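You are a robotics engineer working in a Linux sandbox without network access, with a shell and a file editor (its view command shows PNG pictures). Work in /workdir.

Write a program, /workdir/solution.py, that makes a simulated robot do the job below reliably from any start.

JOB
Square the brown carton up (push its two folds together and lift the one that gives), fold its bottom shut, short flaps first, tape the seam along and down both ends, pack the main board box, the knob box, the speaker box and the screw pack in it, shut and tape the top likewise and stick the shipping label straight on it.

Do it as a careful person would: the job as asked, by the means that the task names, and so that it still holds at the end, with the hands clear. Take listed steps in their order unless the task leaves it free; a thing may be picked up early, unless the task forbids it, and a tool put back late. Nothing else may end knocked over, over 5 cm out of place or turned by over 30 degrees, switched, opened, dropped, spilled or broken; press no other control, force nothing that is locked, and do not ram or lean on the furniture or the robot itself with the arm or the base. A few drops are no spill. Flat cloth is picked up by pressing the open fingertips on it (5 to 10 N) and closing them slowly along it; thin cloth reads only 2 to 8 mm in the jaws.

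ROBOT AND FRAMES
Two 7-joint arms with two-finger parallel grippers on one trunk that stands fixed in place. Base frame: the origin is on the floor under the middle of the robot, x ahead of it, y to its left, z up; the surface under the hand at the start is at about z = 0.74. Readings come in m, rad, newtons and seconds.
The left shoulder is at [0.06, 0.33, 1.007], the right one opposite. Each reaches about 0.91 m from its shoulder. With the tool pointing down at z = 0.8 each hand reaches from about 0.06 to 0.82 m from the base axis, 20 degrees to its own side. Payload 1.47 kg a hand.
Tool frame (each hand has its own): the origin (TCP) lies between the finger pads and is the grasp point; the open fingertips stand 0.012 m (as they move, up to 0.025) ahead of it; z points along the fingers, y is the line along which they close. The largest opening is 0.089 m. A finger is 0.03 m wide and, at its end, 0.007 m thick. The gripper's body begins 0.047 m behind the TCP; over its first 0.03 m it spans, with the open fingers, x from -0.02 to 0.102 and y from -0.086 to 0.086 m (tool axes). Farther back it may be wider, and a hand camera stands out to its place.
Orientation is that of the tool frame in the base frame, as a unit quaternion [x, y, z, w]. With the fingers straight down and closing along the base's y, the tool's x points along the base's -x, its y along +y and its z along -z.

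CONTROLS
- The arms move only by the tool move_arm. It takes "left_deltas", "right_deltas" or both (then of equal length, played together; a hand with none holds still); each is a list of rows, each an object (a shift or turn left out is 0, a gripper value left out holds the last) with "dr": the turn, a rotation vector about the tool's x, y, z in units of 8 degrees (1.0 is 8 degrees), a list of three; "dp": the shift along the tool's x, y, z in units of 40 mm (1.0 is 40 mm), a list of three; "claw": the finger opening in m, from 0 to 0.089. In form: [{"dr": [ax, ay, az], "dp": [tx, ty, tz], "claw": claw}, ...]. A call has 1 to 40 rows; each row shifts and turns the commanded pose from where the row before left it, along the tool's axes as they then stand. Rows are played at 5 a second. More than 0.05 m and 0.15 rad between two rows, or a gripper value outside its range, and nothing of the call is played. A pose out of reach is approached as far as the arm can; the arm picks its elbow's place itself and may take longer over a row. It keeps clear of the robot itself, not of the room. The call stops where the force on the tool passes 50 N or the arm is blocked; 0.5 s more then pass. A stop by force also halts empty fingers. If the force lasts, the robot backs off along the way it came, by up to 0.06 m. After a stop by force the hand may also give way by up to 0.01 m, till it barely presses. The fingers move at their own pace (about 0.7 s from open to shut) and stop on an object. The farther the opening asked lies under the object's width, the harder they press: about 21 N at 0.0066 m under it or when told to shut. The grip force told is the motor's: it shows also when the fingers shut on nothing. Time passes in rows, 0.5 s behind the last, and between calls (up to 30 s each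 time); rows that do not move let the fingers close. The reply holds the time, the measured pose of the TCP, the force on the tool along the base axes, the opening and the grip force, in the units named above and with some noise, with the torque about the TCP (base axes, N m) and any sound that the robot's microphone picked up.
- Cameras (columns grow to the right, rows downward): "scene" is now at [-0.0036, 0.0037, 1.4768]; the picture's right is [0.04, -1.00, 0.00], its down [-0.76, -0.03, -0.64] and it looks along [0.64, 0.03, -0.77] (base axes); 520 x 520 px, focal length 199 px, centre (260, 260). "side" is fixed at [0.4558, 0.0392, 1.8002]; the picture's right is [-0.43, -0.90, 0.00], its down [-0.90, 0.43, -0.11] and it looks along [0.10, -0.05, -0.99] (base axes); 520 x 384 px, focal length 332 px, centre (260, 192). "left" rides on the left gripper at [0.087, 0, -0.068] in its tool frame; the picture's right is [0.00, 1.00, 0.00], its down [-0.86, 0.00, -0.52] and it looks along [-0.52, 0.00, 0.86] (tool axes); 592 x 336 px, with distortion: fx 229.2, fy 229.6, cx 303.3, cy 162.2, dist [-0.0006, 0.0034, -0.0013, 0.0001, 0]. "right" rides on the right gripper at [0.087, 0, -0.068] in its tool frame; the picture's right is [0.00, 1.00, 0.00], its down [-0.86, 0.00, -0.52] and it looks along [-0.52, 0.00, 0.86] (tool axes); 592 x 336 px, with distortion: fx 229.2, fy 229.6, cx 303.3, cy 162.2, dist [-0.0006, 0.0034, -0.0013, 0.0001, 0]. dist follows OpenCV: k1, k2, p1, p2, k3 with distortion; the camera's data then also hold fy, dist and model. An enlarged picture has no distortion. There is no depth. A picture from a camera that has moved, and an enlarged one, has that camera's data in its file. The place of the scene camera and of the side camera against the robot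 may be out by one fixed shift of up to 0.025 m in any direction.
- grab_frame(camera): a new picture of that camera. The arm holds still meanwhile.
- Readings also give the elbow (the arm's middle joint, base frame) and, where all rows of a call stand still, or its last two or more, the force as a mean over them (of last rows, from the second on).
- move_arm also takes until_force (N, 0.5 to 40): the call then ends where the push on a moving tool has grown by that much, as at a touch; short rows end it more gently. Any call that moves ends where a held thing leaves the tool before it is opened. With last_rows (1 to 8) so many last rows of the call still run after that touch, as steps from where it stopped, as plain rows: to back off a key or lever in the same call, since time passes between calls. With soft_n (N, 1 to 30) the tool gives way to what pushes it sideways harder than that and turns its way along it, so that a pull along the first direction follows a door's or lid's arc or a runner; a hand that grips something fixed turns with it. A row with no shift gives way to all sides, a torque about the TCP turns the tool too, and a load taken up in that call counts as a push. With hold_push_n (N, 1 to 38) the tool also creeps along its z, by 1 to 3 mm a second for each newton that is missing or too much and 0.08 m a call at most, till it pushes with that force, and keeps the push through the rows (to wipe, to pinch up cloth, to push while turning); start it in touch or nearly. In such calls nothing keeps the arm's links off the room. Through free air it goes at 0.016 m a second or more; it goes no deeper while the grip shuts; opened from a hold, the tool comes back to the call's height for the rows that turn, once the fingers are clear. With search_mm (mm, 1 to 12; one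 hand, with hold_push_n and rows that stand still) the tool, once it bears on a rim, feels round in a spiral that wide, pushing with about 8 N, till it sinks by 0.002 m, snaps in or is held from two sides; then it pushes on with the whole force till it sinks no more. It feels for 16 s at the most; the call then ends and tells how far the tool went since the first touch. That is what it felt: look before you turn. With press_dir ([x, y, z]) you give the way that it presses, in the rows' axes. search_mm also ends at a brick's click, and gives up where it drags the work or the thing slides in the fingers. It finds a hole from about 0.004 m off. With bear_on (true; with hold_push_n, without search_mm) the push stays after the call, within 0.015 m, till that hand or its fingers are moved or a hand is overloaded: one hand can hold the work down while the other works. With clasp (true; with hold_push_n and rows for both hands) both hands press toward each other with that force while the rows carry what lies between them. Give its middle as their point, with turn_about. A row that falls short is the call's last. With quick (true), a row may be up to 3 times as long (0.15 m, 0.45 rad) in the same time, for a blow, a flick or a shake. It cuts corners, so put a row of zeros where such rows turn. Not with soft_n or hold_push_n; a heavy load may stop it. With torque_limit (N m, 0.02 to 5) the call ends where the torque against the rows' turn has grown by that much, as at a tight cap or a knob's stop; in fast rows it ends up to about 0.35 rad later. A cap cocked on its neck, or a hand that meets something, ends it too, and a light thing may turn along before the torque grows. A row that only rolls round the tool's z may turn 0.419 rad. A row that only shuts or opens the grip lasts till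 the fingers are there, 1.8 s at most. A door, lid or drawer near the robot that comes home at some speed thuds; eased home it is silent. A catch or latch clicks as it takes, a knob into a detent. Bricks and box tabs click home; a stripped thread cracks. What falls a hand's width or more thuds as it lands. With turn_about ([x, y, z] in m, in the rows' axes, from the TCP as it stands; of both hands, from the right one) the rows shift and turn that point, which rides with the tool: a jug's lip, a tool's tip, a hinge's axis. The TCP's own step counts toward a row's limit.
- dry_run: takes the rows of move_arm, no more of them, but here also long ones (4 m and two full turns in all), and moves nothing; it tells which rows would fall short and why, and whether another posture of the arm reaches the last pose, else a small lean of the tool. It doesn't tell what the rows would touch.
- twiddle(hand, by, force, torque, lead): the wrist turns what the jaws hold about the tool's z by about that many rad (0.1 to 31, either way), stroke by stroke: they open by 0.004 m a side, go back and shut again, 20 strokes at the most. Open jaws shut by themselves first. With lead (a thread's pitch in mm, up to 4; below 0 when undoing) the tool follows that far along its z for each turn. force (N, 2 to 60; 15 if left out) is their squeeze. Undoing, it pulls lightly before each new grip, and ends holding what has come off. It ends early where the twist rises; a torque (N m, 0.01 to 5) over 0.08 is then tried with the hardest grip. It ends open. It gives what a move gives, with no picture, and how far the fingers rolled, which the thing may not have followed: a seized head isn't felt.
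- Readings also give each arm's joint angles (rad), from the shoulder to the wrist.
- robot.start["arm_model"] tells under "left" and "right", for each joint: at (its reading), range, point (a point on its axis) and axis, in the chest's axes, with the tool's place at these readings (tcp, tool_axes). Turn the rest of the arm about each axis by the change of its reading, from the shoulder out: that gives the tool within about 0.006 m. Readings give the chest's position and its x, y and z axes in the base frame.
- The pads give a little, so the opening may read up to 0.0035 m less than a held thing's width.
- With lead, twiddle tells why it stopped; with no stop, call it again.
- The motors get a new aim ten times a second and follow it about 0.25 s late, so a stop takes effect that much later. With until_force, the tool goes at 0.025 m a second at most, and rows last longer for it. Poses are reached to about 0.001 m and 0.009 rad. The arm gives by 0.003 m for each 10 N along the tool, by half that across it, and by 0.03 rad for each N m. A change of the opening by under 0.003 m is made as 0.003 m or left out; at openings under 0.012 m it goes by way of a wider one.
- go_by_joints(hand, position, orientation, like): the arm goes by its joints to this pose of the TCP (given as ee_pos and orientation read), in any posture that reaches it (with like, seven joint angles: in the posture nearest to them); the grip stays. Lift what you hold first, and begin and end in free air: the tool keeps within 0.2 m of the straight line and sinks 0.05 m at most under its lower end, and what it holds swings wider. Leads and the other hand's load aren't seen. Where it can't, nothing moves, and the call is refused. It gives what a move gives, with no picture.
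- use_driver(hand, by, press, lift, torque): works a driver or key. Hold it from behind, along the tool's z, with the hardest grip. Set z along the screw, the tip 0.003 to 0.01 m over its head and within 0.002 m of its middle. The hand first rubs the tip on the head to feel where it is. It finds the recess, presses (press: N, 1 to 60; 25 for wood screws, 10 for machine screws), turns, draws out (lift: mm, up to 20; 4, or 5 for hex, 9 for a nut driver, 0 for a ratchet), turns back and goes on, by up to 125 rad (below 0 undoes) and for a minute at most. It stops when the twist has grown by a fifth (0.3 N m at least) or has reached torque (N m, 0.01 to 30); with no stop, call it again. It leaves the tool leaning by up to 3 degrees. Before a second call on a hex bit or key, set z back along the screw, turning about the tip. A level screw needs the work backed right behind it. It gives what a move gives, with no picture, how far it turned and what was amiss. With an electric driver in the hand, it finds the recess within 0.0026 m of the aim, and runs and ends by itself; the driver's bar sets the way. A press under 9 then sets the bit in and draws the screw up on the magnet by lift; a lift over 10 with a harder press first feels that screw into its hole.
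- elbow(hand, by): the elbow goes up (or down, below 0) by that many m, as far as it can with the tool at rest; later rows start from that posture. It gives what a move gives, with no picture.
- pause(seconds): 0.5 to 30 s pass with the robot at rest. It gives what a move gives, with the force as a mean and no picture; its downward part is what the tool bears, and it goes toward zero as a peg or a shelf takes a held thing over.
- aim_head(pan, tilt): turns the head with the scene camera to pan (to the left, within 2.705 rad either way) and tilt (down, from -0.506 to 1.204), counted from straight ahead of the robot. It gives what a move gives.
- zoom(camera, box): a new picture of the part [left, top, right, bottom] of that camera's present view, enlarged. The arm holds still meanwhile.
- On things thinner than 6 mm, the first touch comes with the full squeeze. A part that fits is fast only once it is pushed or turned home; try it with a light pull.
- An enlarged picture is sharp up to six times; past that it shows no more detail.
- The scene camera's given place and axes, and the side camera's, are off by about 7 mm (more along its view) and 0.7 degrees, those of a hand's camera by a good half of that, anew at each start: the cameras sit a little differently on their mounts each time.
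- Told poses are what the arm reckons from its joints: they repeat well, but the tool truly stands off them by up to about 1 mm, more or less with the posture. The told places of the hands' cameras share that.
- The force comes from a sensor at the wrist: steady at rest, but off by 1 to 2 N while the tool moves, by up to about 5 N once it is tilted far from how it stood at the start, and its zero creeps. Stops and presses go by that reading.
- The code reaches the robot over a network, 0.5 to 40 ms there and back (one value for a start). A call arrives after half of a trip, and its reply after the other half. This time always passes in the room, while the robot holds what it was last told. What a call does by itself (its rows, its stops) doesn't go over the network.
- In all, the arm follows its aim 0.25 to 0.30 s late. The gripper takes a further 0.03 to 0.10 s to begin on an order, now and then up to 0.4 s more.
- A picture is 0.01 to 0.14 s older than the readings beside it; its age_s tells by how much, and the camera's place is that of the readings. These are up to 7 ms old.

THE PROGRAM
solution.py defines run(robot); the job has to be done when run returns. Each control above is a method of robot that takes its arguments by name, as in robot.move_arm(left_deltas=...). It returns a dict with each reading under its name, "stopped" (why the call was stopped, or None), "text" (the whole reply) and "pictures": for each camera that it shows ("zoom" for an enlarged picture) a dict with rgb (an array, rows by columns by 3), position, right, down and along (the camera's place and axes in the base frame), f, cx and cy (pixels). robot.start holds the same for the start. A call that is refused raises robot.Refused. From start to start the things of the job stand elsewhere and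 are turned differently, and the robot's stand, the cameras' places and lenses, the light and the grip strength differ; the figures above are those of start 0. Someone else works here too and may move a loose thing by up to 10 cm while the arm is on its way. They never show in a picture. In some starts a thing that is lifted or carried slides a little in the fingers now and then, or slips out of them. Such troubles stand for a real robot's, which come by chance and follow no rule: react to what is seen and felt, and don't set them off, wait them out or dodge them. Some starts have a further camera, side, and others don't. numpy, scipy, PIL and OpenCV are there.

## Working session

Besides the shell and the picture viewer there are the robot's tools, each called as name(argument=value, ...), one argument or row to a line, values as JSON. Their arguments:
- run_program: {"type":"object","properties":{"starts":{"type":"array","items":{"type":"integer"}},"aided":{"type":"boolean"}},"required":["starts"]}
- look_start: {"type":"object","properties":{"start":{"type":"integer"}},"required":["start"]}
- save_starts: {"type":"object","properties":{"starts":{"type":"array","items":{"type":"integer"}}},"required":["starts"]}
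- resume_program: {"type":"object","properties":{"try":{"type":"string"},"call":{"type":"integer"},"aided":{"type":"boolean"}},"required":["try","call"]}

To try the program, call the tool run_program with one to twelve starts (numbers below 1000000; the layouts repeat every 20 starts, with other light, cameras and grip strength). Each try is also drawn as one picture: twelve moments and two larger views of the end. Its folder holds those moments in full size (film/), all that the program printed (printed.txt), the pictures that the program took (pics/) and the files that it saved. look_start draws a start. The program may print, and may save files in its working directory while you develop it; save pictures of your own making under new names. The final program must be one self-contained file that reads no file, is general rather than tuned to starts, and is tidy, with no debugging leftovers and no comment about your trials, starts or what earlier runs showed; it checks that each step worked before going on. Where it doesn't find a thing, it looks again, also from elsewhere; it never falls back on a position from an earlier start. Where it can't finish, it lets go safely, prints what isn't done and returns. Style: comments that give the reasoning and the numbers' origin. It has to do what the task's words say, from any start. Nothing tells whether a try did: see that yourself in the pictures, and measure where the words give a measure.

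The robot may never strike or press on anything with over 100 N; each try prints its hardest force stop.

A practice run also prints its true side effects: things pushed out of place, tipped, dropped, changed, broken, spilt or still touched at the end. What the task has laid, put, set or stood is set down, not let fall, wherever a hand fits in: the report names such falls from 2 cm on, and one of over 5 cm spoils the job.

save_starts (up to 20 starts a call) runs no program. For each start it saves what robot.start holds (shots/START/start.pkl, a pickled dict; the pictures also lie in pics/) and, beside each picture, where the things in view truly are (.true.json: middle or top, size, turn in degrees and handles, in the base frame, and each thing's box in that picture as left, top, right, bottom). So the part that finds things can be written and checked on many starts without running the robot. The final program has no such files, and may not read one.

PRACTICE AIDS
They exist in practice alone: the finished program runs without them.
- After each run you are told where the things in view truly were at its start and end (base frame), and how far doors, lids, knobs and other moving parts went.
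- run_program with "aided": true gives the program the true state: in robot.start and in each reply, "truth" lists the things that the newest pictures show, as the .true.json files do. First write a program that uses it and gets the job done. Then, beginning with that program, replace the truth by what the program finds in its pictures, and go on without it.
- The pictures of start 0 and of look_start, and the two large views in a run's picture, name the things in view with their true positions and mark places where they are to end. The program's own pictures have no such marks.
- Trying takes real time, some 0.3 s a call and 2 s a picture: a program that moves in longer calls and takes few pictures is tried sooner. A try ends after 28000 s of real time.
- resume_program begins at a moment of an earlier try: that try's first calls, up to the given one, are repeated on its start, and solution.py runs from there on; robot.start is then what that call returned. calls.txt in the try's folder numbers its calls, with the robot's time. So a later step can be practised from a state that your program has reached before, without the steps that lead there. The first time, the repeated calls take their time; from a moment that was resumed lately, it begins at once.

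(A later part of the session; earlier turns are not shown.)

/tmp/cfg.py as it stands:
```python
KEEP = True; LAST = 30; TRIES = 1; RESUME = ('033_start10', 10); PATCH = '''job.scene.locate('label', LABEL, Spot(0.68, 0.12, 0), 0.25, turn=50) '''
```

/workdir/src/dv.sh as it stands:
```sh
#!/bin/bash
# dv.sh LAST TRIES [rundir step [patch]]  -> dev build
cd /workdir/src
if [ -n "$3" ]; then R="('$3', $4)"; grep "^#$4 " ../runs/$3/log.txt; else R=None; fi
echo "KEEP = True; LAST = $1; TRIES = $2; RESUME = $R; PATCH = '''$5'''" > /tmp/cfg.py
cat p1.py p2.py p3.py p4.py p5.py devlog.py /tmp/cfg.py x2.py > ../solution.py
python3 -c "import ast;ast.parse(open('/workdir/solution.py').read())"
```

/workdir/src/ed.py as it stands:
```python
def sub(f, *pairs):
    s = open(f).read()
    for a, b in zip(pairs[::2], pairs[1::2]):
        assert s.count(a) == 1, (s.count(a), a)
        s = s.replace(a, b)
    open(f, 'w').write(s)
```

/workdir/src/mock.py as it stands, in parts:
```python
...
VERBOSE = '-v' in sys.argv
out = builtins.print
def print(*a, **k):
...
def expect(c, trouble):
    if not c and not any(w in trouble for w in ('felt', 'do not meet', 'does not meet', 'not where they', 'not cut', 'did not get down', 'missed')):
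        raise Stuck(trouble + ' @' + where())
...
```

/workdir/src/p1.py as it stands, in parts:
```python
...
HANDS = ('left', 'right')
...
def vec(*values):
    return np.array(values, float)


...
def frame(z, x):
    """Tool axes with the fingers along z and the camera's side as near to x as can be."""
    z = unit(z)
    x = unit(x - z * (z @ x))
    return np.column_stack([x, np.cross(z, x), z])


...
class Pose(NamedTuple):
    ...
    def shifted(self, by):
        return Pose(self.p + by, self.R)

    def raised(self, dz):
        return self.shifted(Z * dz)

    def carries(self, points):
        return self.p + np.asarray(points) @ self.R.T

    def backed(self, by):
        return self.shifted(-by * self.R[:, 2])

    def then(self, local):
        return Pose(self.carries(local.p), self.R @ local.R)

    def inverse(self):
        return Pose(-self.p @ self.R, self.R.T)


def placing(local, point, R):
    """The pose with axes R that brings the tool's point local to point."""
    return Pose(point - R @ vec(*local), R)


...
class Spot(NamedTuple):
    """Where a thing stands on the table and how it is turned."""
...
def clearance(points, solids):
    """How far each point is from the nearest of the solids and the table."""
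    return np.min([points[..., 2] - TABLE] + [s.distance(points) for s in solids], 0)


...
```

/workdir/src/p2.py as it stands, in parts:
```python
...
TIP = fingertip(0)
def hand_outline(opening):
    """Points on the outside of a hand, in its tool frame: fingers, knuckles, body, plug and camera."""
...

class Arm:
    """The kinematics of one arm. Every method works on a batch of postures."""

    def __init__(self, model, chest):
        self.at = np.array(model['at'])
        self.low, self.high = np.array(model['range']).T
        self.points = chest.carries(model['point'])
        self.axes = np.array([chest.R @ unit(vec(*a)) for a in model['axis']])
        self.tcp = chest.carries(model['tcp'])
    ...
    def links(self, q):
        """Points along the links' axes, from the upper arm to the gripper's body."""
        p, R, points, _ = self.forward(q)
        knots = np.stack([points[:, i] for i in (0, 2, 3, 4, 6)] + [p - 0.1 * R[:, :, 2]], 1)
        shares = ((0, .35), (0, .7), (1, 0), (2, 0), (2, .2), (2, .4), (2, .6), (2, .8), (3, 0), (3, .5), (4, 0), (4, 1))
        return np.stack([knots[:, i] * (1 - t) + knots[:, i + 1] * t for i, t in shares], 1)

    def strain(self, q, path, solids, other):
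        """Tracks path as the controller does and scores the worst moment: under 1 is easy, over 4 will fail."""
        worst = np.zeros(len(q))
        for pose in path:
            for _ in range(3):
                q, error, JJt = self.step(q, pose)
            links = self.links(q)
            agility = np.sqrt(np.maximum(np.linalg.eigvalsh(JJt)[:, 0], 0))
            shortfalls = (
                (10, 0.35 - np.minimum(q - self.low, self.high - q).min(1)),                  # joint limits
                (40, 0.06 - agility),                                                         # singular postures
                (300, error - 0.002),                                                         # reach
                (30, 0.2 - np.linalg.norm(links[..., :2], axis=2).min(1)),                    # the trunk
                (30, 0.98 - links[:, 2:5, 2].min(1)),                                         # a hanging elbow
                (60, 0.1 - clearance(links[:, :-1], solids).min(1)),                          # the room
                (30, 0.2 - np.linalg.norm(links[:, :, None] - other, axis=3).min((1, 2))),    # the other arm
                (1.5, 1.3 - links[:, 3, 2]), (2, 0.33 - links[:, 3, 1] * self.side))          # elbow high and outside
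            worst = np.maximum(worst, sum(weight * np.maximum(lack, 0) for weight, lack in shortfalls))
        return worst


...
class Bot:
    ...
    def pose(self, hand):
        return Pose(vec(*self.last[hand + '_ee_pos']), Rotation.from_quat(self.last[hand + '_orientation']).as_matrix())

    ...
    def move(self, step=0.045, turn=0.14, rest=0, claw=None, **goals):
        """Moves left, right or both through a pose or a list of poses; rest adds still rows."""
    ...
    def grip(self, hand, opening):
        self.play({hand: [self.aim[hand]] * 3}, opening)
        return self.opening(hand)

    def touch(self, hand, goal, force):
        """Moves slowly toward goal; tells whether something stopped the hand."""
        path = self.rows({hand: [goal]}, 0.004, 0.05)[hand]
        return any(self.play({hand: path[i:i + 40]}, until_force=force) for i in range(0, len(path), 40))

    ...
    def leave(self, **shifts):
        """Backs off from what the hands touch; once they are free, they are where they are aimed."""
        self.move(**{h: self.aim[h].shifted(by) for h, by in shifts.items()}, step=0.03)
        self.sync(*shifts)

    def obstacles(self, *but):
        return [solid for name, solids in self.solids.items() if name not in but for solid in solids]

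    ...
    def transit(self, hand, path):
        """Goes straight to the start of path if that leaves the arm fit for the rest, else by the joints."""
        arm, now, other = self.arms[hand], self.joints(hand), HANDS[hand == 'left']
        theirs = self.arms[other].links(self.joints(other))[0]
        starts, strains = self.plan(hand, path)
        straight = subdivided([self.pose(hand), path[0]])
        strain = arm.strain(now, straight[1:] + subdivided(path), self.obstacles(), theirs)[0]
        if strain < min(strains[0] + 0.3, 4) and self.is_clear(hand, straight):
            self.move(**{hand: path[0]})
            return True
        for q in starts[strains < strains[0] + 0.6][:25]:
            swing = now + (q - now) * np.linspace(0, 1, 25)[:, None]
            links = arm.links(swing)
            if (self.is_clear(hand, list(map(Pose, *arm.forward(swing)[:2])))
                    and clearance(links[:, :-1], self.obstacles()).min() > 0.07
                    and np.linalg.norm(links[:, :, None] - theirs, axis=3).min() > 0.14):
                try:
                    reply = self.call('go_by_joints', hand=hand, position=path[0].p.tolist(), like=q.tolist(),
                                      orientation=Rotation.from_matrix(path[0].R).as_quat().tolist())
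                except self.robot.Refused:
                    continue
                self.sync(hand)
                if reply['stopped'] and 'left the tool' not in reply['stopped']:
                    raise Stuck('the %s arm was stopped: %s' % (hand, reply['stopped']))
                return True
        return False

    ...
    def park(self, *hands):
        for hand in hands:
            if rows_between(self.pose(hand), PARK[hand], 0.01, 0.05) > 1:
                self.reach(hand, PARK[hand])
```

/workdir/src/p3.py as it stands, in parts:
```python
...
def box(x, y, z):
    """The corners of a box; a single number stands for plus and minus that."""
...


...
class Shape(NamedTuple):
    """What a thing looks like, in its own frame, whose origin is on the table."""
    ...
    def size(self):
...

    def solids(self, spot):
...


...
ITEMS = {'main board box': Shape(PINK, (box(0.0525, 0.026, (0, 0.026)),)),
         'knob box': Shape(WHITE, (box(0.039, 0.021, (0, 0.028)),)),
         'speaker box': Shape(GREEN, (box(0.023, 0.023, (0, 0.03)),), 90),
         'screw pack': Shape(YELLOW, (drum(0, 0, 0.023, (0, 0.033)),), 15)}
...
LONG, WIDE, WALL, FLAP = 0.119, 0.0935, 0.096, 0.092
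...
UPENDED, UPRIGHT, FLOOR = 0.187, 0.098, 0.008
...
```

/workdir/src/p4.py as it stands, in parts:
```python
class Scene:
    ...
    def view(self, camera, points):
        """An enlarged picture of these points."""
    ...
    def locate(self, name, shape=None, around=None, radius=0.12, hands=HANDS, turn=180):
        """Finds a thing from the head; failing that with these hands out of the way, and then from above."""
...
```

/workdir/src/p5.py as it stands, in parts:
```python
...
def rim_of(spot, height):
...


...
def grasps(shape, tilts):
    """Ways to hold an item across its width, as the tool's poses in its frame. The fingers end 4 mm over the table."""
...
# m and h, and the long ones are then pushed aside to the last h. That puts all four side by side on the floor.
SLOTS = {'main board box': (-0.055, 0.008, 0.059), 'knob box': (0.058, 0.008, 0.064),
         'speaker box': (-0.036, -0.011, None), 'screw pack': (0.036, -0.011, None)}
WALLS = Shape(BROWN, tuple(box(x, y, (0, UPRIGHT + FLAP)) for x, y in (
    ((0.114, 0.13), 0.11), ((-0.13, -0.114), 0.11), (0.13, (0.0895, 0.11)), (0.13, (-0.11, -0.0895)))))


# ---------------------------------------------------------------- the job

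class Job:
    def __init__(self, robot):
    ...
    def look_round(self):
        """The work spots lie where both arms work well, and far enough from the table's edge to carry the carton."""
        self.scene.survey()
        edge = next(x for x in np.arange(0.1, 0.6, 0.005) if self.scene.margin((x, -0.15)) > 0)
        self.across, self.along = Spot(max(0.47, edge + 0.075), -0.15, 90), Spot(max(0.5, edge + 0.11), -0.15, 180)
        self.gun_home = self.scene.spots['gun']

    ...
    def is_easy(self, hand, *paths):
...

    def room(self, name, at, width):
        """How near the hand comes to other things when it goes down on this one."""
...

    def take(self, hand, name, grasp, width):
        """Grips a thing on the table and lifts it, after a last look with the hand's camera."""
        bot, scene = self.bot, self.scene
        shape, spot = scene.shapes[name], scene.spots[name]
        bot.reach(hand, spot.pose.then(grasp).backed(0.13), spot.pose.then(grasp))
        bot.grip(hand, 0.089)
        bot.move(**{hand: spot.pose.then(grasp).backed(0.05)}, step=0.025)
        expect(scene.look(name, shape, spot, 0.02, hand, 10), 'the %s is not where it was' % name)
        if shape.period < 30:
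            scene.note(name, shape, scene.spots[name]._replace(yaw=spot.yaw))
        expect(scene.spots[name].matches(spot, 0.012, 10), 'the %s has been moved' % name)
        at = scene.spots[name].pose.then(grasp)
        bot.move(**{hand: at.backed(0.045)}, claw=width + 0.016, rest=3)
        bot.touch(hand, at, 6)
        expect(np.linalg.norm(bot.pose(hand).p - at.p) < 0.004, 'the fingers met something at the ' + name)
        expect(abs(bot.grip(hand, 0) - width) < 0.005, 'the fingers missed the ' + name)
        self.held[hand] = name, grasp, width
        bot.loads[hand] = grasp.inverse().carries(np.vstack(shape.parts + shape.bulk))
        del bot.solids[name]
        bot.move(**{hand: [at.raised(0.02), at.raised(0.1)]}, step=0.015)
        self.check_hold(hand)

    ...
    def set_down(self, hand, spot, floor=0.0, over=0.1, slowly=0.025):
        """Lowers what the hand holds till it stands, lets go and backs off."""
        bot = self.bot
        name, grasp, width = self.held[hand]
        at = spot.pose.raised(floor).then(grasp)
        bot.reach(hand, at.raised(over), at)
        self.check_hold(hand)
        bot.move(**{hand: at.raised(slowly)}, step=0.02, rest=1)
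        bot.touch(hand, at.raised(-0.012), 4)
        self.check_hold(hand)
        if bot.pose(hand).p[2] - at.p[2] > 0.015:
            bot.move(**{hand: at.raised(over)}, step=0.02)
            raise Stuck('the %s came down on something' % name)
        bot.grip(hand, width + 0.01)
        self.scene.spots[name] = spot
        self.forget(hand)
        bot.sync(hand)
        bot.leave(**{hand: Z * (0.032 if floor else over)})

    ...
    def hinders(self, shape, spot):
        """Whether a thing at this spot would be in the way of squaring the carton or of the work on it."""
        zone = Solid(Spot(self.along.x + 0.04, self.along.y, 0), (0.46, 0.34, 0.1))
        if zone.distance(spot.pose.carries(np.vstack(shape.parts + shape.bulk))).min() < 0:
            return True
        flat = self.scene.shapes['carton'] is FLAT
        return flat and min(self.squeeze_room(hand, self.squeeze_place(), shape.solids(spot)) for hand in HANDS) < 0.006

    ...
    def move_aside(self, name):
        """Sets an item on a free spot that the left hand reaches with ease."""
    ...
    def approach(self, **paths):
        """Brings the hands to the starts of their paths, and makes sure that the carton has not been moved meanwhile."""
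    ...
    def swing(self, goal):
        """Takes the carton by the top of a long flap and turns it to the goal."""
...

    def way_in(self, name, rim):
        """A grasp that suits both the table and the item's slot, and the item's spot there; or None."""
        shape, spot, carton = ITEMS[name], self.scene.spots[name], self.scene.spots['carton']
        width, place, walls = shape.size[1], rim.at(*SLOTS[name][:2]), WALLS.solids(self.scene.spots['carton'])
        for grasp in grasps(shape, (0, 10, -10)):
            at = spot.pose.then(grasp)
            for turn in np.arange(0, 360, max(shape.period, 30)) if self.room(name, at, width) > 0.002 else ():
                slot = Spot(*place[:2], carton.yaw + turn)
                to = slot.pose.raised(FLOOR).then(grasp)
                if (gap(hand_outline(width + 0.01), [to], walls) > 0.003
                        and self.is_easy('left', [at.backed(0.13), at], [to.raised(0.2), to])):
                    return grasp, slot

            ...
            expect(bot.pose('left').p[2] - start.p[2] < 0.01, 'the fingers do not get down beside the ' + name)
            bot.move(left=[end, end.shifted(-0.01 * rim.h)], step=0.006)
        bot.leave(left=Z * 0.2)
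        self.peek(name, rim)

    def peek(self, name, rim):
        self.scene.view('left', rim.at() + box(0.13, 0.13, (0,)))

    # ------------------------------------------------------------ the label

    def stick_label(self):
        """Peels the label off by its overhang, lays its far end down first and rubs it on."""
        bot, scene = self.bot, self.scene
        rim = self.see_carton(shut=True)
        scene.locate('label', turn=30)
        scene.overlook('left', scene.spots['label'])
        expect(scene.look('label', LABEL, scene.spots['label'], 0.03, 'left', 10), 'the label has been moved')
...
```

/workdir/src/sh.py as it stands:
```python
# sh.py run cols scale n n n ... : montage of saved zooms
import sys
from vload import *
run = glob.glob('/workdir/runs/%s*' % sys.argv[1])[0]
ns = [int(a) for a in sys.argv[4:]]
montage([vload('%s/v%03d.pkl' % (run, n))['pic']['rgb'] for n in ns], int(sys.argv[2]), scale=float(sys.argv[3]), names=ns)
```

resume_program(
  try="033_start10",
  call=257,
  aided=true,
)

```text
start 10: the program ran to its end; ended at 734 s after 92 calls; force stops 0; side effects: sk speaker is still touched; picture: runs/035_start10/film.png
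truly, at the start (base frame, m): brown carton middle [0.445, -0.116, 0.742], turned -88.0 degrees; main board box middle [0.423, 0.09, 0.753], turned 17.0 degrees; brown carton inside top [0.403, -0.117, 0.833], turned -88.0 degrees; knob box middle [0.45, 0.229, 0.754], turned 26.0 degrees; speaker box middle [0.584, 0.296, 0.755], turned 97.0 degrees; screw pack middle [0.566, 0.136, 0.756], turned -119.0 degrees; shipping label middle [0.676, 0.129, 0.815], turned -84.0 degrees; brown carton left wall middle [0.444, -0.091, 0.749], turned to 2.0 degrees (shut 90.0, open 0.0); brown carton left bottom flap middle [0.354, -0.094, 0.749], turned to 0.0 degrees (shut 90.0, open 0.0); brown carton front bottom flap middle [0.351, -0.119, 0.742], turned to 0.0 degrees (shut 90.0, open 0.0); brown carton left top flap middle [0.534, -0.087, 0.749], turned to 0.0 degrees (shut 90.0, open 0.0); brown carton front top flap middle [0.539, -0.112, 0.742], turned to 0.0 degrees (shut 90.0, open 0.0); brown carton back wall middle [0.452, -0.295, 0.752], turned to 178.0 degrees (shut 90.0, open 0.0); brown carton back bottom flap middle [0.358, -0.299, 0.752], turned to 0.0 degrees (shut 90.0, open 0.0); brown carton back top flap middle [0.546, -0.292, 0.752], turned to 0.0 degrees (shut 90.0, open 0.0); label feeder middle [0.702, 0.131, 0.777], turned -84.0 degrees
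truly, at the end (base frame, m): brown carton middle [0.384, -0.153, 0.79], turned 89.0 degrees; main board box middle [0.536, -0.209, 0.76], turned -4.0 degrees; knob box middle [0.538, -0.089, 0.761], turned 11.0 degrees; speaker box middle [0.464, -0.186, 0.962], turned -2.0 degrees; screw pack middle [0.566, 0.136, 0.756], turned -119.0 degrees; shipping label middle [0.676, 0.129, 0.815], turned -84.0 degrees; brown carton left top flap middle [0.473, -0.268, 0.88], turned to 1.2 degrees (shut 90.0, open 0.0); brown carton front top flap middle [0.384, -0.153, 0.884], turned to -0.1 degrees (shut 90.0, open 0.0); brown carton back top flap middle [0.568, -0.151, 0.884], turned to -0.0 degrees (shut 90.0, open 0.0); brown carton right top flap middle [0.478, -0.035, 0.88], turned to -0.0 degrees (shut 90.0, open 0.0); brown carton left wall middle [0.473, -0.269, 0.79], turned to 87.9 degrees (shut 90.0, open 0.0); brown carton back wall middle [0.568, -0.151, 0.79], turned to 92.1 degrees (shut 90.0, open 0.0); brown carton left bottom flap middle [0.472, -0.223, 0.746], turned to 89.7 degrees (shut 90.0, open 0.0); brown carton front bottom flap middle [0.429, -0.154, 0.742], turned to 89.9 degrees (shut 90.0, open 0.0); brown carton right wall middle [0.478, -0.035, 0.79], turned to 87.9 degrees (shut 90.0, open 0.0); brown carton back bottom flap middle [0.522, -0.149, 0.742], turned to 89.9 degrees (shut 90.0, open 0.0)
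truly, parts that move: brown carton left wall turns from 90 (shut) to 0 (open) degrees: 2 at the start, 2 to 87.9 on the way, 87.9 at the end; brown carton left bottom flap turns from 90 (shut) to 0 (open) degrees: 0 at the start, 0 to 90 on the way, 89.7 at the end; brown carton front bottom flap turns from 90 (shut) to 0 (open) degrees: 0 at the start, 0 to 90.3 on the way, 89.9 at the end; brown carton left top flap turns from 90 (shut) to 0 (open) degrees: 0 at the start, 0 to 1.2 on the way, 1.2 at the end; brown carton front top flap turns from 90 (shut) to 0 (open) degrees: 0 at the start, -0.1 to 1.4 on the way, -0.1 at the end; brown carton back wall turns from 90 (shut) to 0 (open) degrees: 178 at the start, 92.1 to 178 on the way, 92.1 at the end; brown carton back bottom flap turns from 90 (shut) to 0 (open) degrees: 0 at the start, 0 to 90.3 on the way, 89.9 at the end; brown carton back top flap turns from 90 (shut) to 0 (open) degrees: 0 at the start, -2 to 0 on the way, -0 at the end
```

```bash
cd /workdir; cut -c1-200 runs/035_start10/log.txt; cat /tmp/mock_a.txt
```

```text
  look 258 label scene NONE 0.37  
  look 262 label scene [0.679 0.128 5.416] 0.99 err 2.7 -0.6 -0.6 
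  look 262 label scene [0.679 0.128 5.416] 0.99 err 2.7 -0.6 -0.6 
#10 turn it across: call 262 t=548 cpu=4
  look 263 carton scene [  0.502  -0.156 178.519] 0.93 err -2.1 91.0 -0.5 ([0.504, -0.247, 0.79], 179.0, 90) ftf=1.4 rtf=-0.0
  look 272 carton scene [ 0.471 -0.152 89.818] 0.99 err 93.1 2.7 -0.2 ([0.378, -0.155, 0.79], 90.0, 90) btf=-0.0 bw=92.1 fbf=89.9 ftf=-0.1 lbf=89.7 ltf=0.0 lw=87.9 rbf=89.7 rtf=-0.0 rw=87.9
#11 pack the main board box: call 272 t=568 cpu=7
  look 274 carton scene [ 0.471 -0.152 89.831] 0.99 err 93.2 2.7 -0.2 ([0.378, -0.155, 0.79], 90.0, 90) btf=-0.0 ftf=-0.1 ltf=0.0 lw=87.9
  look 275 main board box scene [  0.496   0.08  -81.278] 1.00 err 1.8 0.3 -0.3 
  look 280 main board box left [  0.494   0.08  -81.298] 1.00 err 0.4 0.5 -0.3 
   joints 286 left [ 0.5  0.8  0.7  1.1 -0.4  1.3  2.6] t=598
#12 pack the knob box: call 300 t=626 cpu=16
   joints 301 left [-0.  -0.5 -0.3  2.1 -0.2  1.5 -0.3] t=631
  look 302 carton scene [ 0.473 -0.153 90.271] 0.99 err 92.5 3.5 -0.7 ([0.38, -0.156, 0.79], 91.0, 90) btf=-0.0 ftf=-0.1 ltf=0.0 lw=87.9
  look 303 knob box scene [  0.452   0.231 -63.97 ] 1.00 err 2.2 1.5 0.0 
  look 308 knob box left [  0.452   0.228 -64.103] 1.00 err 1.8 -0.7 -0.1 
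   joints 314 left [ 0.9  0.6 -0.   1.2 -0.1  1.5 -0.7] t=661
#13 pack the speaker box: call 328 t=688 cpu=28
  look 330 carton scene [ 0.477 -0.152 88.438] 0.99 err 92.7 0.8 -0.6 ([0.384, -0.153, 0.79], 89.0, 90) btf=-0.0 ftf=-0.1 ltf=0.0 lw=87.9
  look 332 speaker box scene [0.589 0.297 6.723] 1.00 err 4.9 1.1 -0.3 
  look 332 speaker box scene [0.589 0.297 6.723] 1.00 err 4.9 1.1 -0.3 
  look 337 speaker box left [0.587 0.296 6.372] 1.00 err 2.5 0.3 -0.6 
   joints 344 left [ 0.5  0.8  0.8  1.  -0.6  1.5 -0.5] t=722
TROUBLE call 349 the speaker box came down on something run/<lambda>/pack/set_down
GAVE UP
END call 349 t=734 cpu=37 ([0.384, -0.153, 0.79], 89.0, 90) bbf=89.9 btf=-0.0 bw=92.1 fbf=89.9 ftf=-0.1 lbf=89.7 ltf=1.2 lw=87.9 rtf=-0.0 rw=87.9
== layout 10
   aside main board box [  0.42   0.09 107.  ] -> [0.44 0.12 0.  ]
   The carton is packed, taped and labelled.
   strain right -2.664 tip_up:358/carry:328/approach:264
   strain left -3.008 fold_short_flaps:410/approach:264
   strain right -2.832 fold_short_flaps:410/approach:264
   hand-hand 0.016 fold_last_flap:464
   strain right -2.731 tape:485/run_gun:510
   hand-hand 0.018 tape:485/run_gun:539/roll:520
   links left carton 0.055 pack:598
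   sim 912 s, 392 calls, 25 jumps, cpu 135
== layout 0
   aside screw pack [ 0.81 -0.06 62.  ] -> [  0.56   0.16 180.  ]
   Trouble trying to pack the main board box: a move ended early: left hand out of reach @pack:599
   The left hand could not get clear: a move ended early: left hand out of reach @let_go:190
   Trouble trying to pack the main board box: a move ended early: left hand out of reach @pack:599
   The left hand could not get clear: a move ended early: left hand out of reach @let_go:191
   Trouble trying to pack the main board box: a move ended early: left hand out of reach @pack:599
   The left hand could not get clear: a move ended early: left hand out of reach @let_go:191
   Not done: pack the main board box; pack the knob box; pack the speaker box; pack the screw pack; fold the short flaps of the top in; fold one long flap of the top in; turn the seam of the top toward the robot; fold the other long flap of the top in; tape the top; stick the label on; tidy up
   strain right -4.044 tip_up:358/carry:328/approach:264
   strain left -2.974 fold_short_flaps:410/approach:264
   strain right -2.814 fold_short_flaps:410/approach:264
   hand-hand 0.016 fold_last_flap:464
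   strain right -2.728 tape:485/run_gun:510
   hand-hand 0.018 tape:485/run_gun:539/roll:520
   links left carton 0.057 pack:596
   sim 604 s, 270 calls, 12 jumps, cpu 110
== layout 1
   aside speaker box [  0.59   0.06 -30.  ] -> [0.58 0.18 0.  ]
   Trouble trying to pack the main board box: a move ended early: left hand out of reach @pack:599
   The left hand could not get clear: a move ended early: left hand out of reach @let_go:190
   Trouble trying to pack the main board box: a move ended early: left hand out of reach @pack:599
   The left hand could not get clear: a move ended early: left hand out of reach @let_go:191
   Trouble trying to pack the main board box: a move ended early: left hand out of reach @pack:599
   The left hand could not get clear: a move ended early: left hand out of reach @let_go:191
   Not done: pack the main board box; pack the knob box; pack the speaker box; pack the screw pack; fold the short flaps of the top in; fold one long flap of the top in; turn the seam of the top toward the robot; fold the other long flap of the top in; tape the top; stick the label on; tidy up
   strain right -3.153 tip_up:358/carry:328/approach:264
   strain left -2.955 fold_short_flaps:410/approach:264
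   strain right -2.817 fold_short_flaps:410/approach:264
   hand-hand 0.016 fold_last_flap:464
   strain right -2.729 tape:485/run_gun:510
   hand-hand 0.018 tape:485/run_gun:539/roll:520
   links left carton 0.056 pack:596
   sim 589 s, 269 calls, 11 jumps, cpu 99
== layout 2
   aside main board box [  0.47   0.06 110.  ] -> [ 0.46  0.18 90.  ]
   The carton is packed, taped and labelled.
   strain right -4.186 tip_up:358/carry:328/approach:264
   strain left -3.075 fold_short_flaps:410/approach:264
   strain right -2.824 fold_short_flaps:410/approach:264
   hand-hand 0.016 fold_last_flap:464
   strain right -2.732 tape:485/run_gun:510
   hand-hand 0.018 tape:485/run_gun:539/roll:520
   links left carton 0.054 pack:598
   sim 914 s, 396 calls, 18 jumps, cpu 142
```

```bash
cd /workdir/src; ls ../runs/035_start10/v*.pkl | xargs -n1 basename | tr '\n' ' '; python3 sh.py 035 3 0.9 280 300 302 328 330 345; grep -A22 "^#13" ../runs/035_start10/log.txt | head -3; sed -n 330,350p ../runs/035_start10/calls.txt | tr '\n' ';'
```

```text
v258.pkl v261.pkl v262.pkl v263.pkl v265.pkl v272.pkl v274.pkl v275.pkl v280.pkl v287.pkl v300.pkl v302.pkl v303.pkl v308.pkl v315.pkl v328.pkl v330.pkl v331.pkl v332.pkl v337.pkl v345.pkl #13 pack the speaker box: call 328 t=688 cpu=28
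  look 330 carton scene [ 0.477 -0.152 88.438] 0.99 err 92.7 0.8 -0.6 ([0.384, -0.153, 0.79], 89.0, 90) btf=-0.0 ftf=-0.1 ltf=0.0 lw=87.9
  look 332 speaker box scene [0.589 0.297 6.723] 1.00 err 4.9 1.1 -0.3 
330 692.2 s zoom;331 693.1 s zoom;332 694.2 s zoom;333 700.2 s move_arm;334 702.7 s move_arm;335 704.1 s move_arm;336 705.1 s pause;337 705.1 s zoom;338 706.6 s move_arm;339 709.6 s move_arm;340 710.9 s move_arm;341 713.1 s move_arm;342 715.4 s move_arm;343 719.5 s move_arm;344 722.5 s go_by_joints;345 722.5 s zoom;346 724.7 s move_arm;347 725.6 s move_arm;348 732.4 s move_arm;349 734.4 s move_arm;
```

View /tmp/m.png

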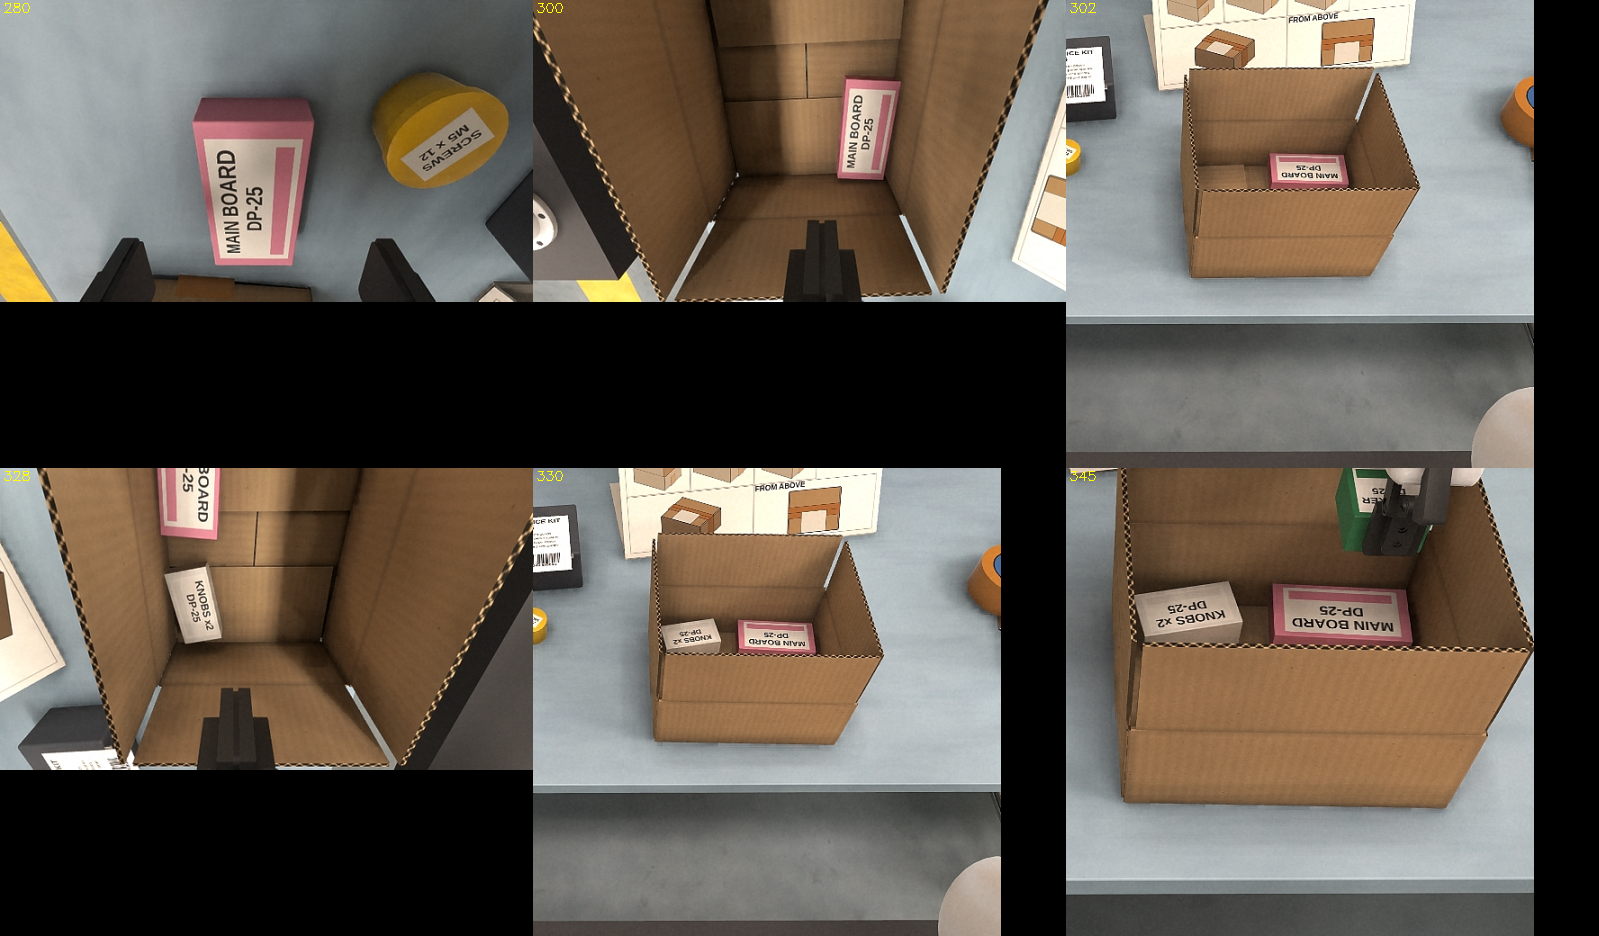

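```bash
cd /workdir/src; python3 - <<'E'
from ed import sub
s = open('p5.py').read()
a = s.index("    def way_in(self"); b = s.index("    # ------------------------------------------------------------ the label")
s = s[:a] + '''    def way_in(self, name):
        """A grasp that suits both the table and the item's slot, the slot, and the hand's way there; or None."""
        shape, spot, carton = ITEMS[name], self.scene.spots[name], self.scene.spots['carton']
        width, place = shape.size[1], rim_of(carton, 0).at(*SLOTS[name][:2])
        for grasp in grasps(shape, (0, 10, -10)):
            at = spot.pose.then(grasp)
            for turn in np.arange(0, 360, max(shape.period, 30)) if self.room(name, at, width) > 0.002 else ():
                slot = Spot(*place[:2], carton.yaw + turn)
                to = slot.pose.raised(FLOOR).then(grasp)
                way = [at.raised(FLOOR + OVER), to.raised(OVER), to]
                spread = abs(carton.pose.inverse().then(to).carries(hand_outline(width + 0.01))).max(0)
                if (spread[:2] < INSIDE - 0.004).all() and self.is_easy('left', [at.backed(0.13), at] + way):
                    return grasp, slot, way

    def see_inside(self):
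        self.swing(self.across)
        self.bot.solids['carton'] = WALLS.solids(self.scene.spots['carton'])

    def pack(self, name):
        bot, scene, shape = self.bot, self.scene, ITEMS[name]
        bot.park(*HANDS)
        self.see_inside()
        scene.locate(name)
        plan = self.way_in(name)
        if not plan:
            self.swing(self.across._replace(y=self.across.y - 0.08))
            bot.park('right')
            self.move_aside(name)
            self.see_inside()
            bot.park('right')
            plan = self.way_in(name)
        expect(plan, 'the %s cannot be taken' % name)
        (grasp, slot, way), rim = plan, rim_of(scene.spots['carton'], FLOOR)
        self.take('left', name, grasp, shape.size[1], way)
        bot.move(left=way[0], step=0.03)
        self.approach(left=way[1:])
        self.set_down('left', slot, FLOOR, OVER, OVER - 0.01)
        del bot.solids[name]
        m, h, aside = SLOTS[name]
        if aside:
            R = frame(-Z, -np.sign(m) * rim.m)
            start, end = (placing((0, 0, TIP), rim.at(np.sign(m) * 0.05, middle + shape.size[1] / 2 + reach, 0.005), R)
                          for middle, reach in ((h, 0.014), (aside, 0.009)))
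            bot.grip('left', 0)
            bot.move(left=start.raised(0.032), step=0.01)
            bot.touch('left', start, 4)
            expect(bot.pose('left').p[2] - start.p[2] < 0.01, 'the fingers do not get down beside the ' + name)
            bot.move(left=[end, end.shifted(0.015 * rim.h)], step=0.006)
        bot.leave(left=Z * (way[1].p[2] - bot.aim['left'].p[2]))
        self.peek(name, rim)

    def peek(self, name, rim):
        self.scene.view('left', rim.at() + box(0.13, 0.13, (0,)))

''' + s[b:]
open('p5.py', 'w').write(s)
sub('p5.py', '''SLOTS = {'main board box': (-0.055, 0.008, 0.059), 'knob box': (0.058, 0.008, 0.064),
         'speaker box': (-0.036, -0.011, None), 'screw pack': (0.036, -0.011, None)}
''', '''SLOTS = {'main board box': (-0.051, -0.008, -0.058), 'knob box': (0.051, -0.008, -0.063),
         'speaker box': (-0.036, 0.011, None), 'screw pack': (0.036, 0.011, None)}
INSIDE, OVER = vec(LONG, WIDE) - 0.004, 0.197    # lifted by OVER from the floor, an item passes over the flaps
''',
"((0.114, 0.13), 0.11), ((-0.13, -0.114), 0.11), (0.13, (0.0895, 0.11)), (0.13, (-0.11, -0.0895)))))",
"((INSIDE[0], LONG), WIDE), ((-LONG, -INSIDE[0]), WIDE), (LONG, (INSIDE[1], WIDE)), (LONG, (-WIDE, -INSIDE[1])))))",
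"Spot(max(0.47, edge + 0.075), -0.15, 90)", "Spot(max(0.47, edge + 0.075), -0.135, 90)",
"def take(self, hand, name, grasp, width):", "def take(self, hand, name, grasp, width, way=()):",
"bot.reach(hand, spot.pose.then(grasp).backed(0.13), spot.pose.then(grasp))", "bot.reach(hand, spot.pose.then(grasp).backed(0.13), spot.pose.then(grasp), *way)",
"        bot.move(**{hand: at.raised(slowly)}, step=0.02, rest=1)\n", "        bot.move(**{hand: at.raised(slowly)}, step=0.02, rest=1)\n",
"(0.46, 0.34, 0.1))", "(0.46, 0.36, 0.1))")
sub('p2.py', "        if strain < min(strains[0] + 0.3, 4) and", "        if strain < np.clip(strains[0] + 0.3, 2.2 if len(self.loads[hand]) else 0, 4) and")
E
./dv.sh 30 1 035_start10 10 "job.across = job.across._replace(y=-0.135)"; (OMP_NUM_THREADS=1 python3 mock.py 0 1 3 4 5 6 7 > /tmp/mock_a.txt 2>&1 &)
```

```text
#10 turn it across: call 262 t=548 cpu=4
```

resume_program(
  try="035_start10",
  call=262,
  aided=true,
)

```text
start 10: the program ran to its end; ended at 587 s after 20 calls; force stops 0; side effects: sk carton right top is still touched; picture: runs/036_start10/film.png
truly, at the start (base frame, m): brown carton middle [0.445, -0.116, 0.742], turned -88.0 degrees; main board box middle [0.423, 0.09, 0.753], turned 17.0 degrees; brown carton inside top [0.403, -0.117, 0.833], turned -88.0 degrees; knob box middle [0.45, 0.229, 0.754], turned 26.0 degrees; speaker box middle [0.584, 0.296, 0.755], turned 97.0 degrees; screw pack middle [0.566, 0.136, 0.756], turned -119.0 degrees; shipping label middle [0.676, 0.129, 0.815], turned -84.0 degrees; brown carton left wall middle [0.444, -0.091, 0.749], turned to 2.0 degrees (shut 90.0, open 0.0); brown carton left bottom flap middle [0.354, -0.094, 0.749], turned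 to 0.0 degrees (shut 90.0, open 0.0); brown carton front bottom flap middle [0.351, -0.119, 0.742], turned to 0.0 degrees (shut 90.0, open 0.0); brown carton left top flap middle [0.534, -0.087, 0.749], turned to 0.0 degrees (shut 90.0, open 0.0); brown carton front top flap middle [0.539, -0.112, 0.742], turned to 0.0 degrees (shut 90.0, open 0.0); brown carton back wall middle [0.452, -0.295, 0.752], turned to 178.0 degrees (shut 90.0, open 0.0); brown carton back bottom flap middle [0.358, -0.299, 0.752], turned to 0.0 degrees (shut 90.0, open 0.0); brown carton back top flap middle [0.546, -0.292, 0.752], turned to 0.0 degrees (shut 90.0, open 0.0); label feeder middle [0.702, 0.131, 0.777], turned -84.0 degrees
truly, at the end (base frame, m): brown carton middle [0.385, -0.125, 0.808], turned 94.0 degrees; main board box middle [0.494, 0.08, 0.753], turned 9.0 degrees; brown carton inside top [0.477, -0.124, 0.766], turned 94.0 degrees; knob box middle [0.45, 0.229, 0.754], turned 26.0 degrees; speaker box middle [0.584, 0.296, 0.755], turned 97.0 degrees; screw pack middle [0.566, 0.136, 0.756], turned -119.0 degrees; shipping label middle [0.676, 0.129, 0.815], turned -84.0 degrees; brown carton right wall middle [0.468, 0.001, 0.789], turned to 87.9 degrees (shut 90.0, open 0.0); brown carton right top flap middle [0.466, 0.017, 0.877], turned to -2.8 degrees (shut 90.0, open 0.0); brown carton right bottom flap middle [0.474, -0.051, 0.752], turned to 89.9 degrees (shut 90.0, open 0.0); brown carton back wall middle [0.568, -0.104, 0.807], turned to 92.1 degrees (shut 90.0, open 0.0); brown carton back bottom flap middle [0.523, -0.115, 0.759], turned to 90.1 degrees (shut 90.0, open 0.0); brown carton back top flap middle [0.567, -0.09, 0.9], turned to -0.0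 degrees (shut 90.0, open 0.0); brown carton front bottom flap middle [0.432, -0.129, 0.76], turned to 89.9 degrees (shut 90.0, open 0.0); label feeder middle [0.702, 0.131, 0.777], turned -84.0 degrees; brown carton front top flap middle [0.384, -0.11, 0.9], turned to -0.2 degrees (shut 90.0, open 0.0)
truly, parts that move: brown carton left wall turns from 90 (shut) to 0 (open) degrees: 2 at the start, 2 to 87.9 on the way, 87.9 at the end; brown carton left bottom flap turns from 90 (shut) to 0 (open) degrees: 0 at the start, 0 to 89.7 on the way, 89.7 at the end; brown carton front bottom flap turns from 90 (shut) to 0 (open) degrees: 0 at the start, 0 to 90 on the way, 89.9 at the end; brown carton left top flap turns from 90 (shut) to 0 (open) degrees: 0 at the start, 0 to 0 on the way, 0 at the end; brown carton front top flap turns from 90 (shut) to 0 (open) degrees: 0 at the start, -0.2 to 1.4 on the way, -0.2 at the end; brown carton back wall turns from 90 (shut) to 0 (open) degrees: 178 at the start, 92.1 to 178 on the way, 92.1 at the end; brown carton back bottom flap turns from 90 (shut) to 0 (open) degrees: 0 at the start, 0 to 90.1 on the way, 90.1 at the end; brown carton back top flap turns from 90 (shut) to 0 (open) degrees: 0 at the start, 0 to 0 on the way, -0 at the end
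```

```bash
cd /workdir; cut -c1-170 runs/036_start10/log.txt; grep -v "hand-hand\|strain.*fold_short\|strain right -2.7" /tmp/mock_a.txt
```

```text
#10 turn it across: call 262 t=548 cpu=1
  look 263 carton scene [  0.501  -0.156 178.584] 0.89 err -4.7 -0.1 -0.4 ([0.504, -0.247, 0.79], 179.0, 90) ftf=1.4 rtf=-0.0
  look 272 carton scene [ 0.471 -0.137 89.993] 0.99 err 0.9 2.8 -0.0 ([0.378, -0.14, 0.79], 90.0, 90) btf=-0.0 fbf=89.9 ftf=-0.2 lbf=89.7 ltf=0.0 lw=87.9 rbf=89.7 rtf=-0.
#11 pack the main board box: call 272 t=568 cpu=5
  look 274 carton scene [ 0.471 -0.137 89.962] 0.99 err 0.7 2.8 -0.0 ([0.378, -0.14, 0.79], 90.0, 90) ftf=-0.2 ltf=0.0 lw=87.9
  look 275 main board box scene [  0.496   0.08  -81.251] 1.00 err 1.8 0.2 -0.3 
  look 280 main board box left [  0.496   0.079 -81.086] 0.73 err 1.6 -1.2 -0.1 
TROUBLE call 282 the fingers met something at the main board box run/<lambda>/pack/take/expect
GAVE UP
END call 282 t=587 cpu=9 ([0.385, -0.125, 0.808], 94.0, 90) bbf=90.1 btf=-0.0 bw=92.1 fbf=89.9 ftf=-0.2 rbf=89.9 rtf=-2.8 rw=87.9
```

```bash
cd /workdir/src; pkill -f mock.py; cat /tmp/mock_a.txt | head; python3 - <<'E'
from ed import sub
s = open('p5.py').read()
a = s.index("WALLS = Shape("); b = s.index("\n\n# ---------------------------------------------------------------- the job")
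s = s[:a] + s[b:]
a = s.index("    def see_inside"); b = s.index("    def pack(")
s = s[:a] + s[b:]
s = s.replace("self.see_inside()", "self.swing(self.across)")
open('p5.py', 'w').write(s)
sub('p2.py', "(60, 0.1 - clearance(links[:, :-1], solids).min(1)),                          # the room",
 "(60, (BERTH - clearance(links[:, :-1], solids)).max(1)),                      # the room",
 "class Arm:", "# The room that the points along an arm should have, from the upper arm to the wrist.\nBERTH = vec(*[0.1] * 8, 0.085, 0.07, 0.05)\n\n\nclass Arm:",
 "and clearance(links[:, :-1], self.obstacles()).min() > 0.07", "and (clearance(links[:, :-1], self.obstacles()) > 0.75 * BERTH).all()")
E
sed -i 's/^out = builtins.print/def out(*a): builtins.print(*a, flush=True)/' mock.py
./dv.sh 30 1 035_start10 10 "job.across = job.across._replace(y=-0.135)"; (OMP_NUM_THREADS=1 python3 mock.py 0 1 3 4 5 6 7 > /tmp/mock_a.txt 2>&1 &)
```

```text
#10 turn it across: call 262 t=548 cpu=4
```

resume_program(
  try="035_start10",
  call=262,
  aided=true,
)

```text
start 10: the program ran to its end; ended at 648 s after 50 calls; force stops 0; side effects: none; picture: runs/037_start10/film.png
truly, at the start (base frame, m): brown carton middle [0.445, -0.116, 0.742], turned -88.0 degrees; main board box middle [0.423, 0.09, 0.753], turned 17.0 degrees; brown carton inside top [0.403, -0.117, 0.833], turned -88.0 degrees; knob box middle [0.45, 0.229, 0.754], turned 26.0 degrees; speaker box middle [0.584, 0.296, 0.755], turned 97.0 degrees; screw pack middle [0.566, 0.136, 0.756], turned -119.0 degrees; shipping label middle [0.676, 0.129, 0.815], turned -84.0 degrees; brown carton left wall middle [0.444, -0.091, 0.749], turned to 2.0 degrees (shut 90.0, open 0.0); brown carton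 left bottom flap middle [0.354, -0.094, 0.749], turned to 0.0 degrees (shut 90.0, open 0.0); brown carton front bottom flap middle [0.351, -0.119, 0.742], turned to 0.0 degrees (shut 90.0, open 0.0); brown carton left top flap middle [0.534, -0.087, 0.749], turned to 0.0 degrees (shut 90.0, open 0.0); brown carton front top flap middle [0.539, -0.112, 0.742], turned to 0.0 degrees (shut 90.0, open 0.0); brown carton back wall middle [0.452, -0.295, 0.752], turned to 178.0 degrees (shut 90.0, open 0.0); brown carton back bottom flap middle [0.358, -0.299, 0.752], turned to 0.0 degrees (shut 90.0, open 0.0); brown carton back top flap middle [0.546, -0.292, 0.752], turned to 0.0 degrees (shut 90.0, open 0.0); label feeder middle [0.702, 0.131, 0.777], turned -84.0 degrees
truly, at the end (base frame, m): brown carton middle [0.379, -0.138, 0.79], turned 90.0 degrees; main board box middle [0.458, 0.12, 0.753], turned 90.0 degrees; brown carton inside top [0.471, -0.138, 0.748], turned 90.0 degrees; knob box middle [0.45, 0.229, 0.754], turned 26.0 degrees; speaker box middle [0.584, 0.296, 0.755], turned 97.0 degrees; screw pack middle [0.566, 0.136, 0.756], turned -119.0 degrees; shipping label middle [0.676, 0.129, 0.815], turned -84.0 degrees; brown carton left top flap middle [0.472, -0.251, 0.88], turned to 0.0 degrees (shut 90.0, open 0.0); brown carton left wall middle [0.471, -0.251, 0.79], turned to 87.9 degrees (shut 90.0, open 0.0); brown carton front top flap middle [0.379, -0.138, 0.884], turned to -0.4 degrees (shut 90.0, open 0.0); blue tape gun middle [0.604, -0.58, 0.769], turned -13.0 degrees
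truly, parts that move: brown carton left wall turns from 90 (shut) to 0 (open) degrees: 2 at the start, 2 to 87.9 on the way, 87.9 at the end; brown carton left bottom flap turns from 90 (shut) to 0 (open) degrees: 0 at the start, 0 to 89.7 on the way, 89.7 at the end; brown carton front bottom flap turns from 90 (shut) to 0 (open) degrees: 0 at the start, 0 to 90 on the way, 89.8 at the end; brown carton left top flap turns from 90 (shut) to 0 (open) degrees: 0 at the start, 0 to 0 on the way, 0 at the end; brown carton front top flap turns from 90 (shut) to 0 (open) degrees: 0 at the start, -0.4 to 1.4 on the way, -0.4 at the end; brown carton back wall turns from 90 (shut) to 0 (open) degrees: 178 at the start, 92.1 to 178 on the way, 92.1 at the end; brown carton back bottom flap turns from 90 (shut) to 0 (open) degrees: 0 at the start, 0 to 89.9 on the way, 89.9 at the end; brown carton back top flap turns from 90 (shut) to 0 (open) degrees: 0 at the start, 0 to 0 on the way, -0 at the end
```

```bash
cd /workdir; cut -c1-170 runs/037_start10/log.txt; grep -v "hand-hand" /tmp/mock_a.txt
```

```text
#10 turn it across: call 262 t=548 cpu=1
  look 263 carton scene [  0.501  -0.156 178.585] 0.89 err -4.7 -0.1 -0.4 ([0.504, -0.247, 0.79], 179.0, 90) ftf=1.4 rtf=-0.0
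  look 272 carton scene [ 0.471 -0.137 90.139] 0.99 err 0.9 2.7 0.1 ([0.378, -0.141, 0.79], 90.0, 90) btf=-0.0 fbf=89.9 ftf=0.1 lbf=89.7 ltf=0.0 lw=87.9 rbf=89.7 rtf=-0.0
#11 pack the main board box: call 272 t=568 cpu=4
  look 274 carton scene [ 0.471 -0.137 90.152] 0.99 err 0.8 2.7 0.2 ([0.378, -0.141, 0.79], 90.0, 90) ftf=0.1 ltf=0.0 lw=87.9
  look 275 main board box scene [  0.496   0.08  -81.252] 1.00 err 1.8 0.2 -0.3 
  look 276 carton scene [ 0.471 -0.137 90.171] 0.99 err 0.9 2.8 0.2 ([0.378, -0.141, 0.79], 90.0, 90) ftf=0.1 ltf=0.0 lw=87.9
  look 285 carton scene [ 0.47  -0.215 89.82 ] 0.99 err 0.8 2.3 -0.2 ([0.378, -0.218, 0.79], 90.0, 90) btf=-0.0 fbf=89.9 ftf=-0.2 lbf=89.7 ltf=0.0 lw=87.9 rbf=89.7 rtf=-0
  look 291 main board box left [  0.496   0.078 -81.187] 1.00 err 1.6 -1.5 -0.2 
  look 302 carton scene [ 0.47  -0.215 89.842] 0.99 err 0.8 2.4 -0.2 ([0.378, -0.218, 0.79], 90.0, 90) btf=-0.0 fbf=89.9 ftf=-0.2 lbf=89.7 ltf=0.0 lw=87.9
  look 311 carton scene [ 0.472 -0.135 89.924] 0.99 err 1.0 3.1 -0.1 ([0.379, -0.138, 0.79], 90.0, 90) btf=-0.0 fbf=89.8 ftf=-0.4 lbf=89.7 ltf=0.0 lw=87.9 rbf=89.7 rtf=-0
TROUBLE call 312 the main board box cannot be taken run/<lambda>/pack/expect
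GAVE UP
END call 312 t=648 cpu=27 ([0.379, -0.138, 0.79], 90.0, 90) ftf=-0.4 ltf=0.0 lw=87.9
== layout 0
   aside screw pack [ 0.81 -0.06 62.  ] -> [  0.56   0.16 180.  ]
   aside main board box [ 0.54  0.08 -9.  ] -> [0.5  0.08 0.  ]
   Trouble trying to pack the main board box: the main board box cannot be taken @pack:588
   aside main board box [0.5  0.08 0.  ] -> [0.5  0.08 0.  ]
   Trouble trying to pack the main board box: the main board box cannot be taken @pack:588
   aside main board box [0.5  0.08 0.  ] -> [0.5  0.08 0.  ]
   Trouble trying to pack the main board box: the main board box cannot be taken @pack:588
   Not done: pack the main board box; pack the knob box; pack the speaker box; pack the screw pack; fold the short flaps of the top in; fold one long flap of the top in; turn the seam of the top toward the robot; fold the other long flap of the top in; tape the top; stick the label on; tidy up
   strain right -2.728 tape:484/run_gun:509
   sim 632 s, 294 calls, 8 jumps, cpu 146
== layout 1
   aside speaker box [  0.59   0.06 -30.  ] -> [0.58 0.18 0.  ]
   aside main board box [ 0.51  0.11 99.  ] -> [ 0.5   0.12 90.  ]
   Trouble trying to pack the main board box: the main board box cannot be taken @pack:588
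   aside main board box [ 0.5   0.12 90.  ] -> [ 0.5   0.12 90.  ]
   Trouble trying to pack the main board box: the main board box cannot be taken @pack:588
   aside main board box [ 0.5   0.12 90.  ] -> [ 0.5   0.12 90.  ]
   Trouble trying to pack the main board box: the main board box cannot be taken @pack:588
   Not done: pack the main board box; pack the knob box; pack the speaker box; pack the screw pack; fold the short flaps of the top in; fold one long flap of the top in; turn the seam of the top toward the robot; fold the other long flap of the top in; tape the top; stick the label on; tidy up
   strain right -2.729 tape:484/run_gun:509
   sim 630 s, 294 calls, 11 jumps, cpu 123
== layout 3
```

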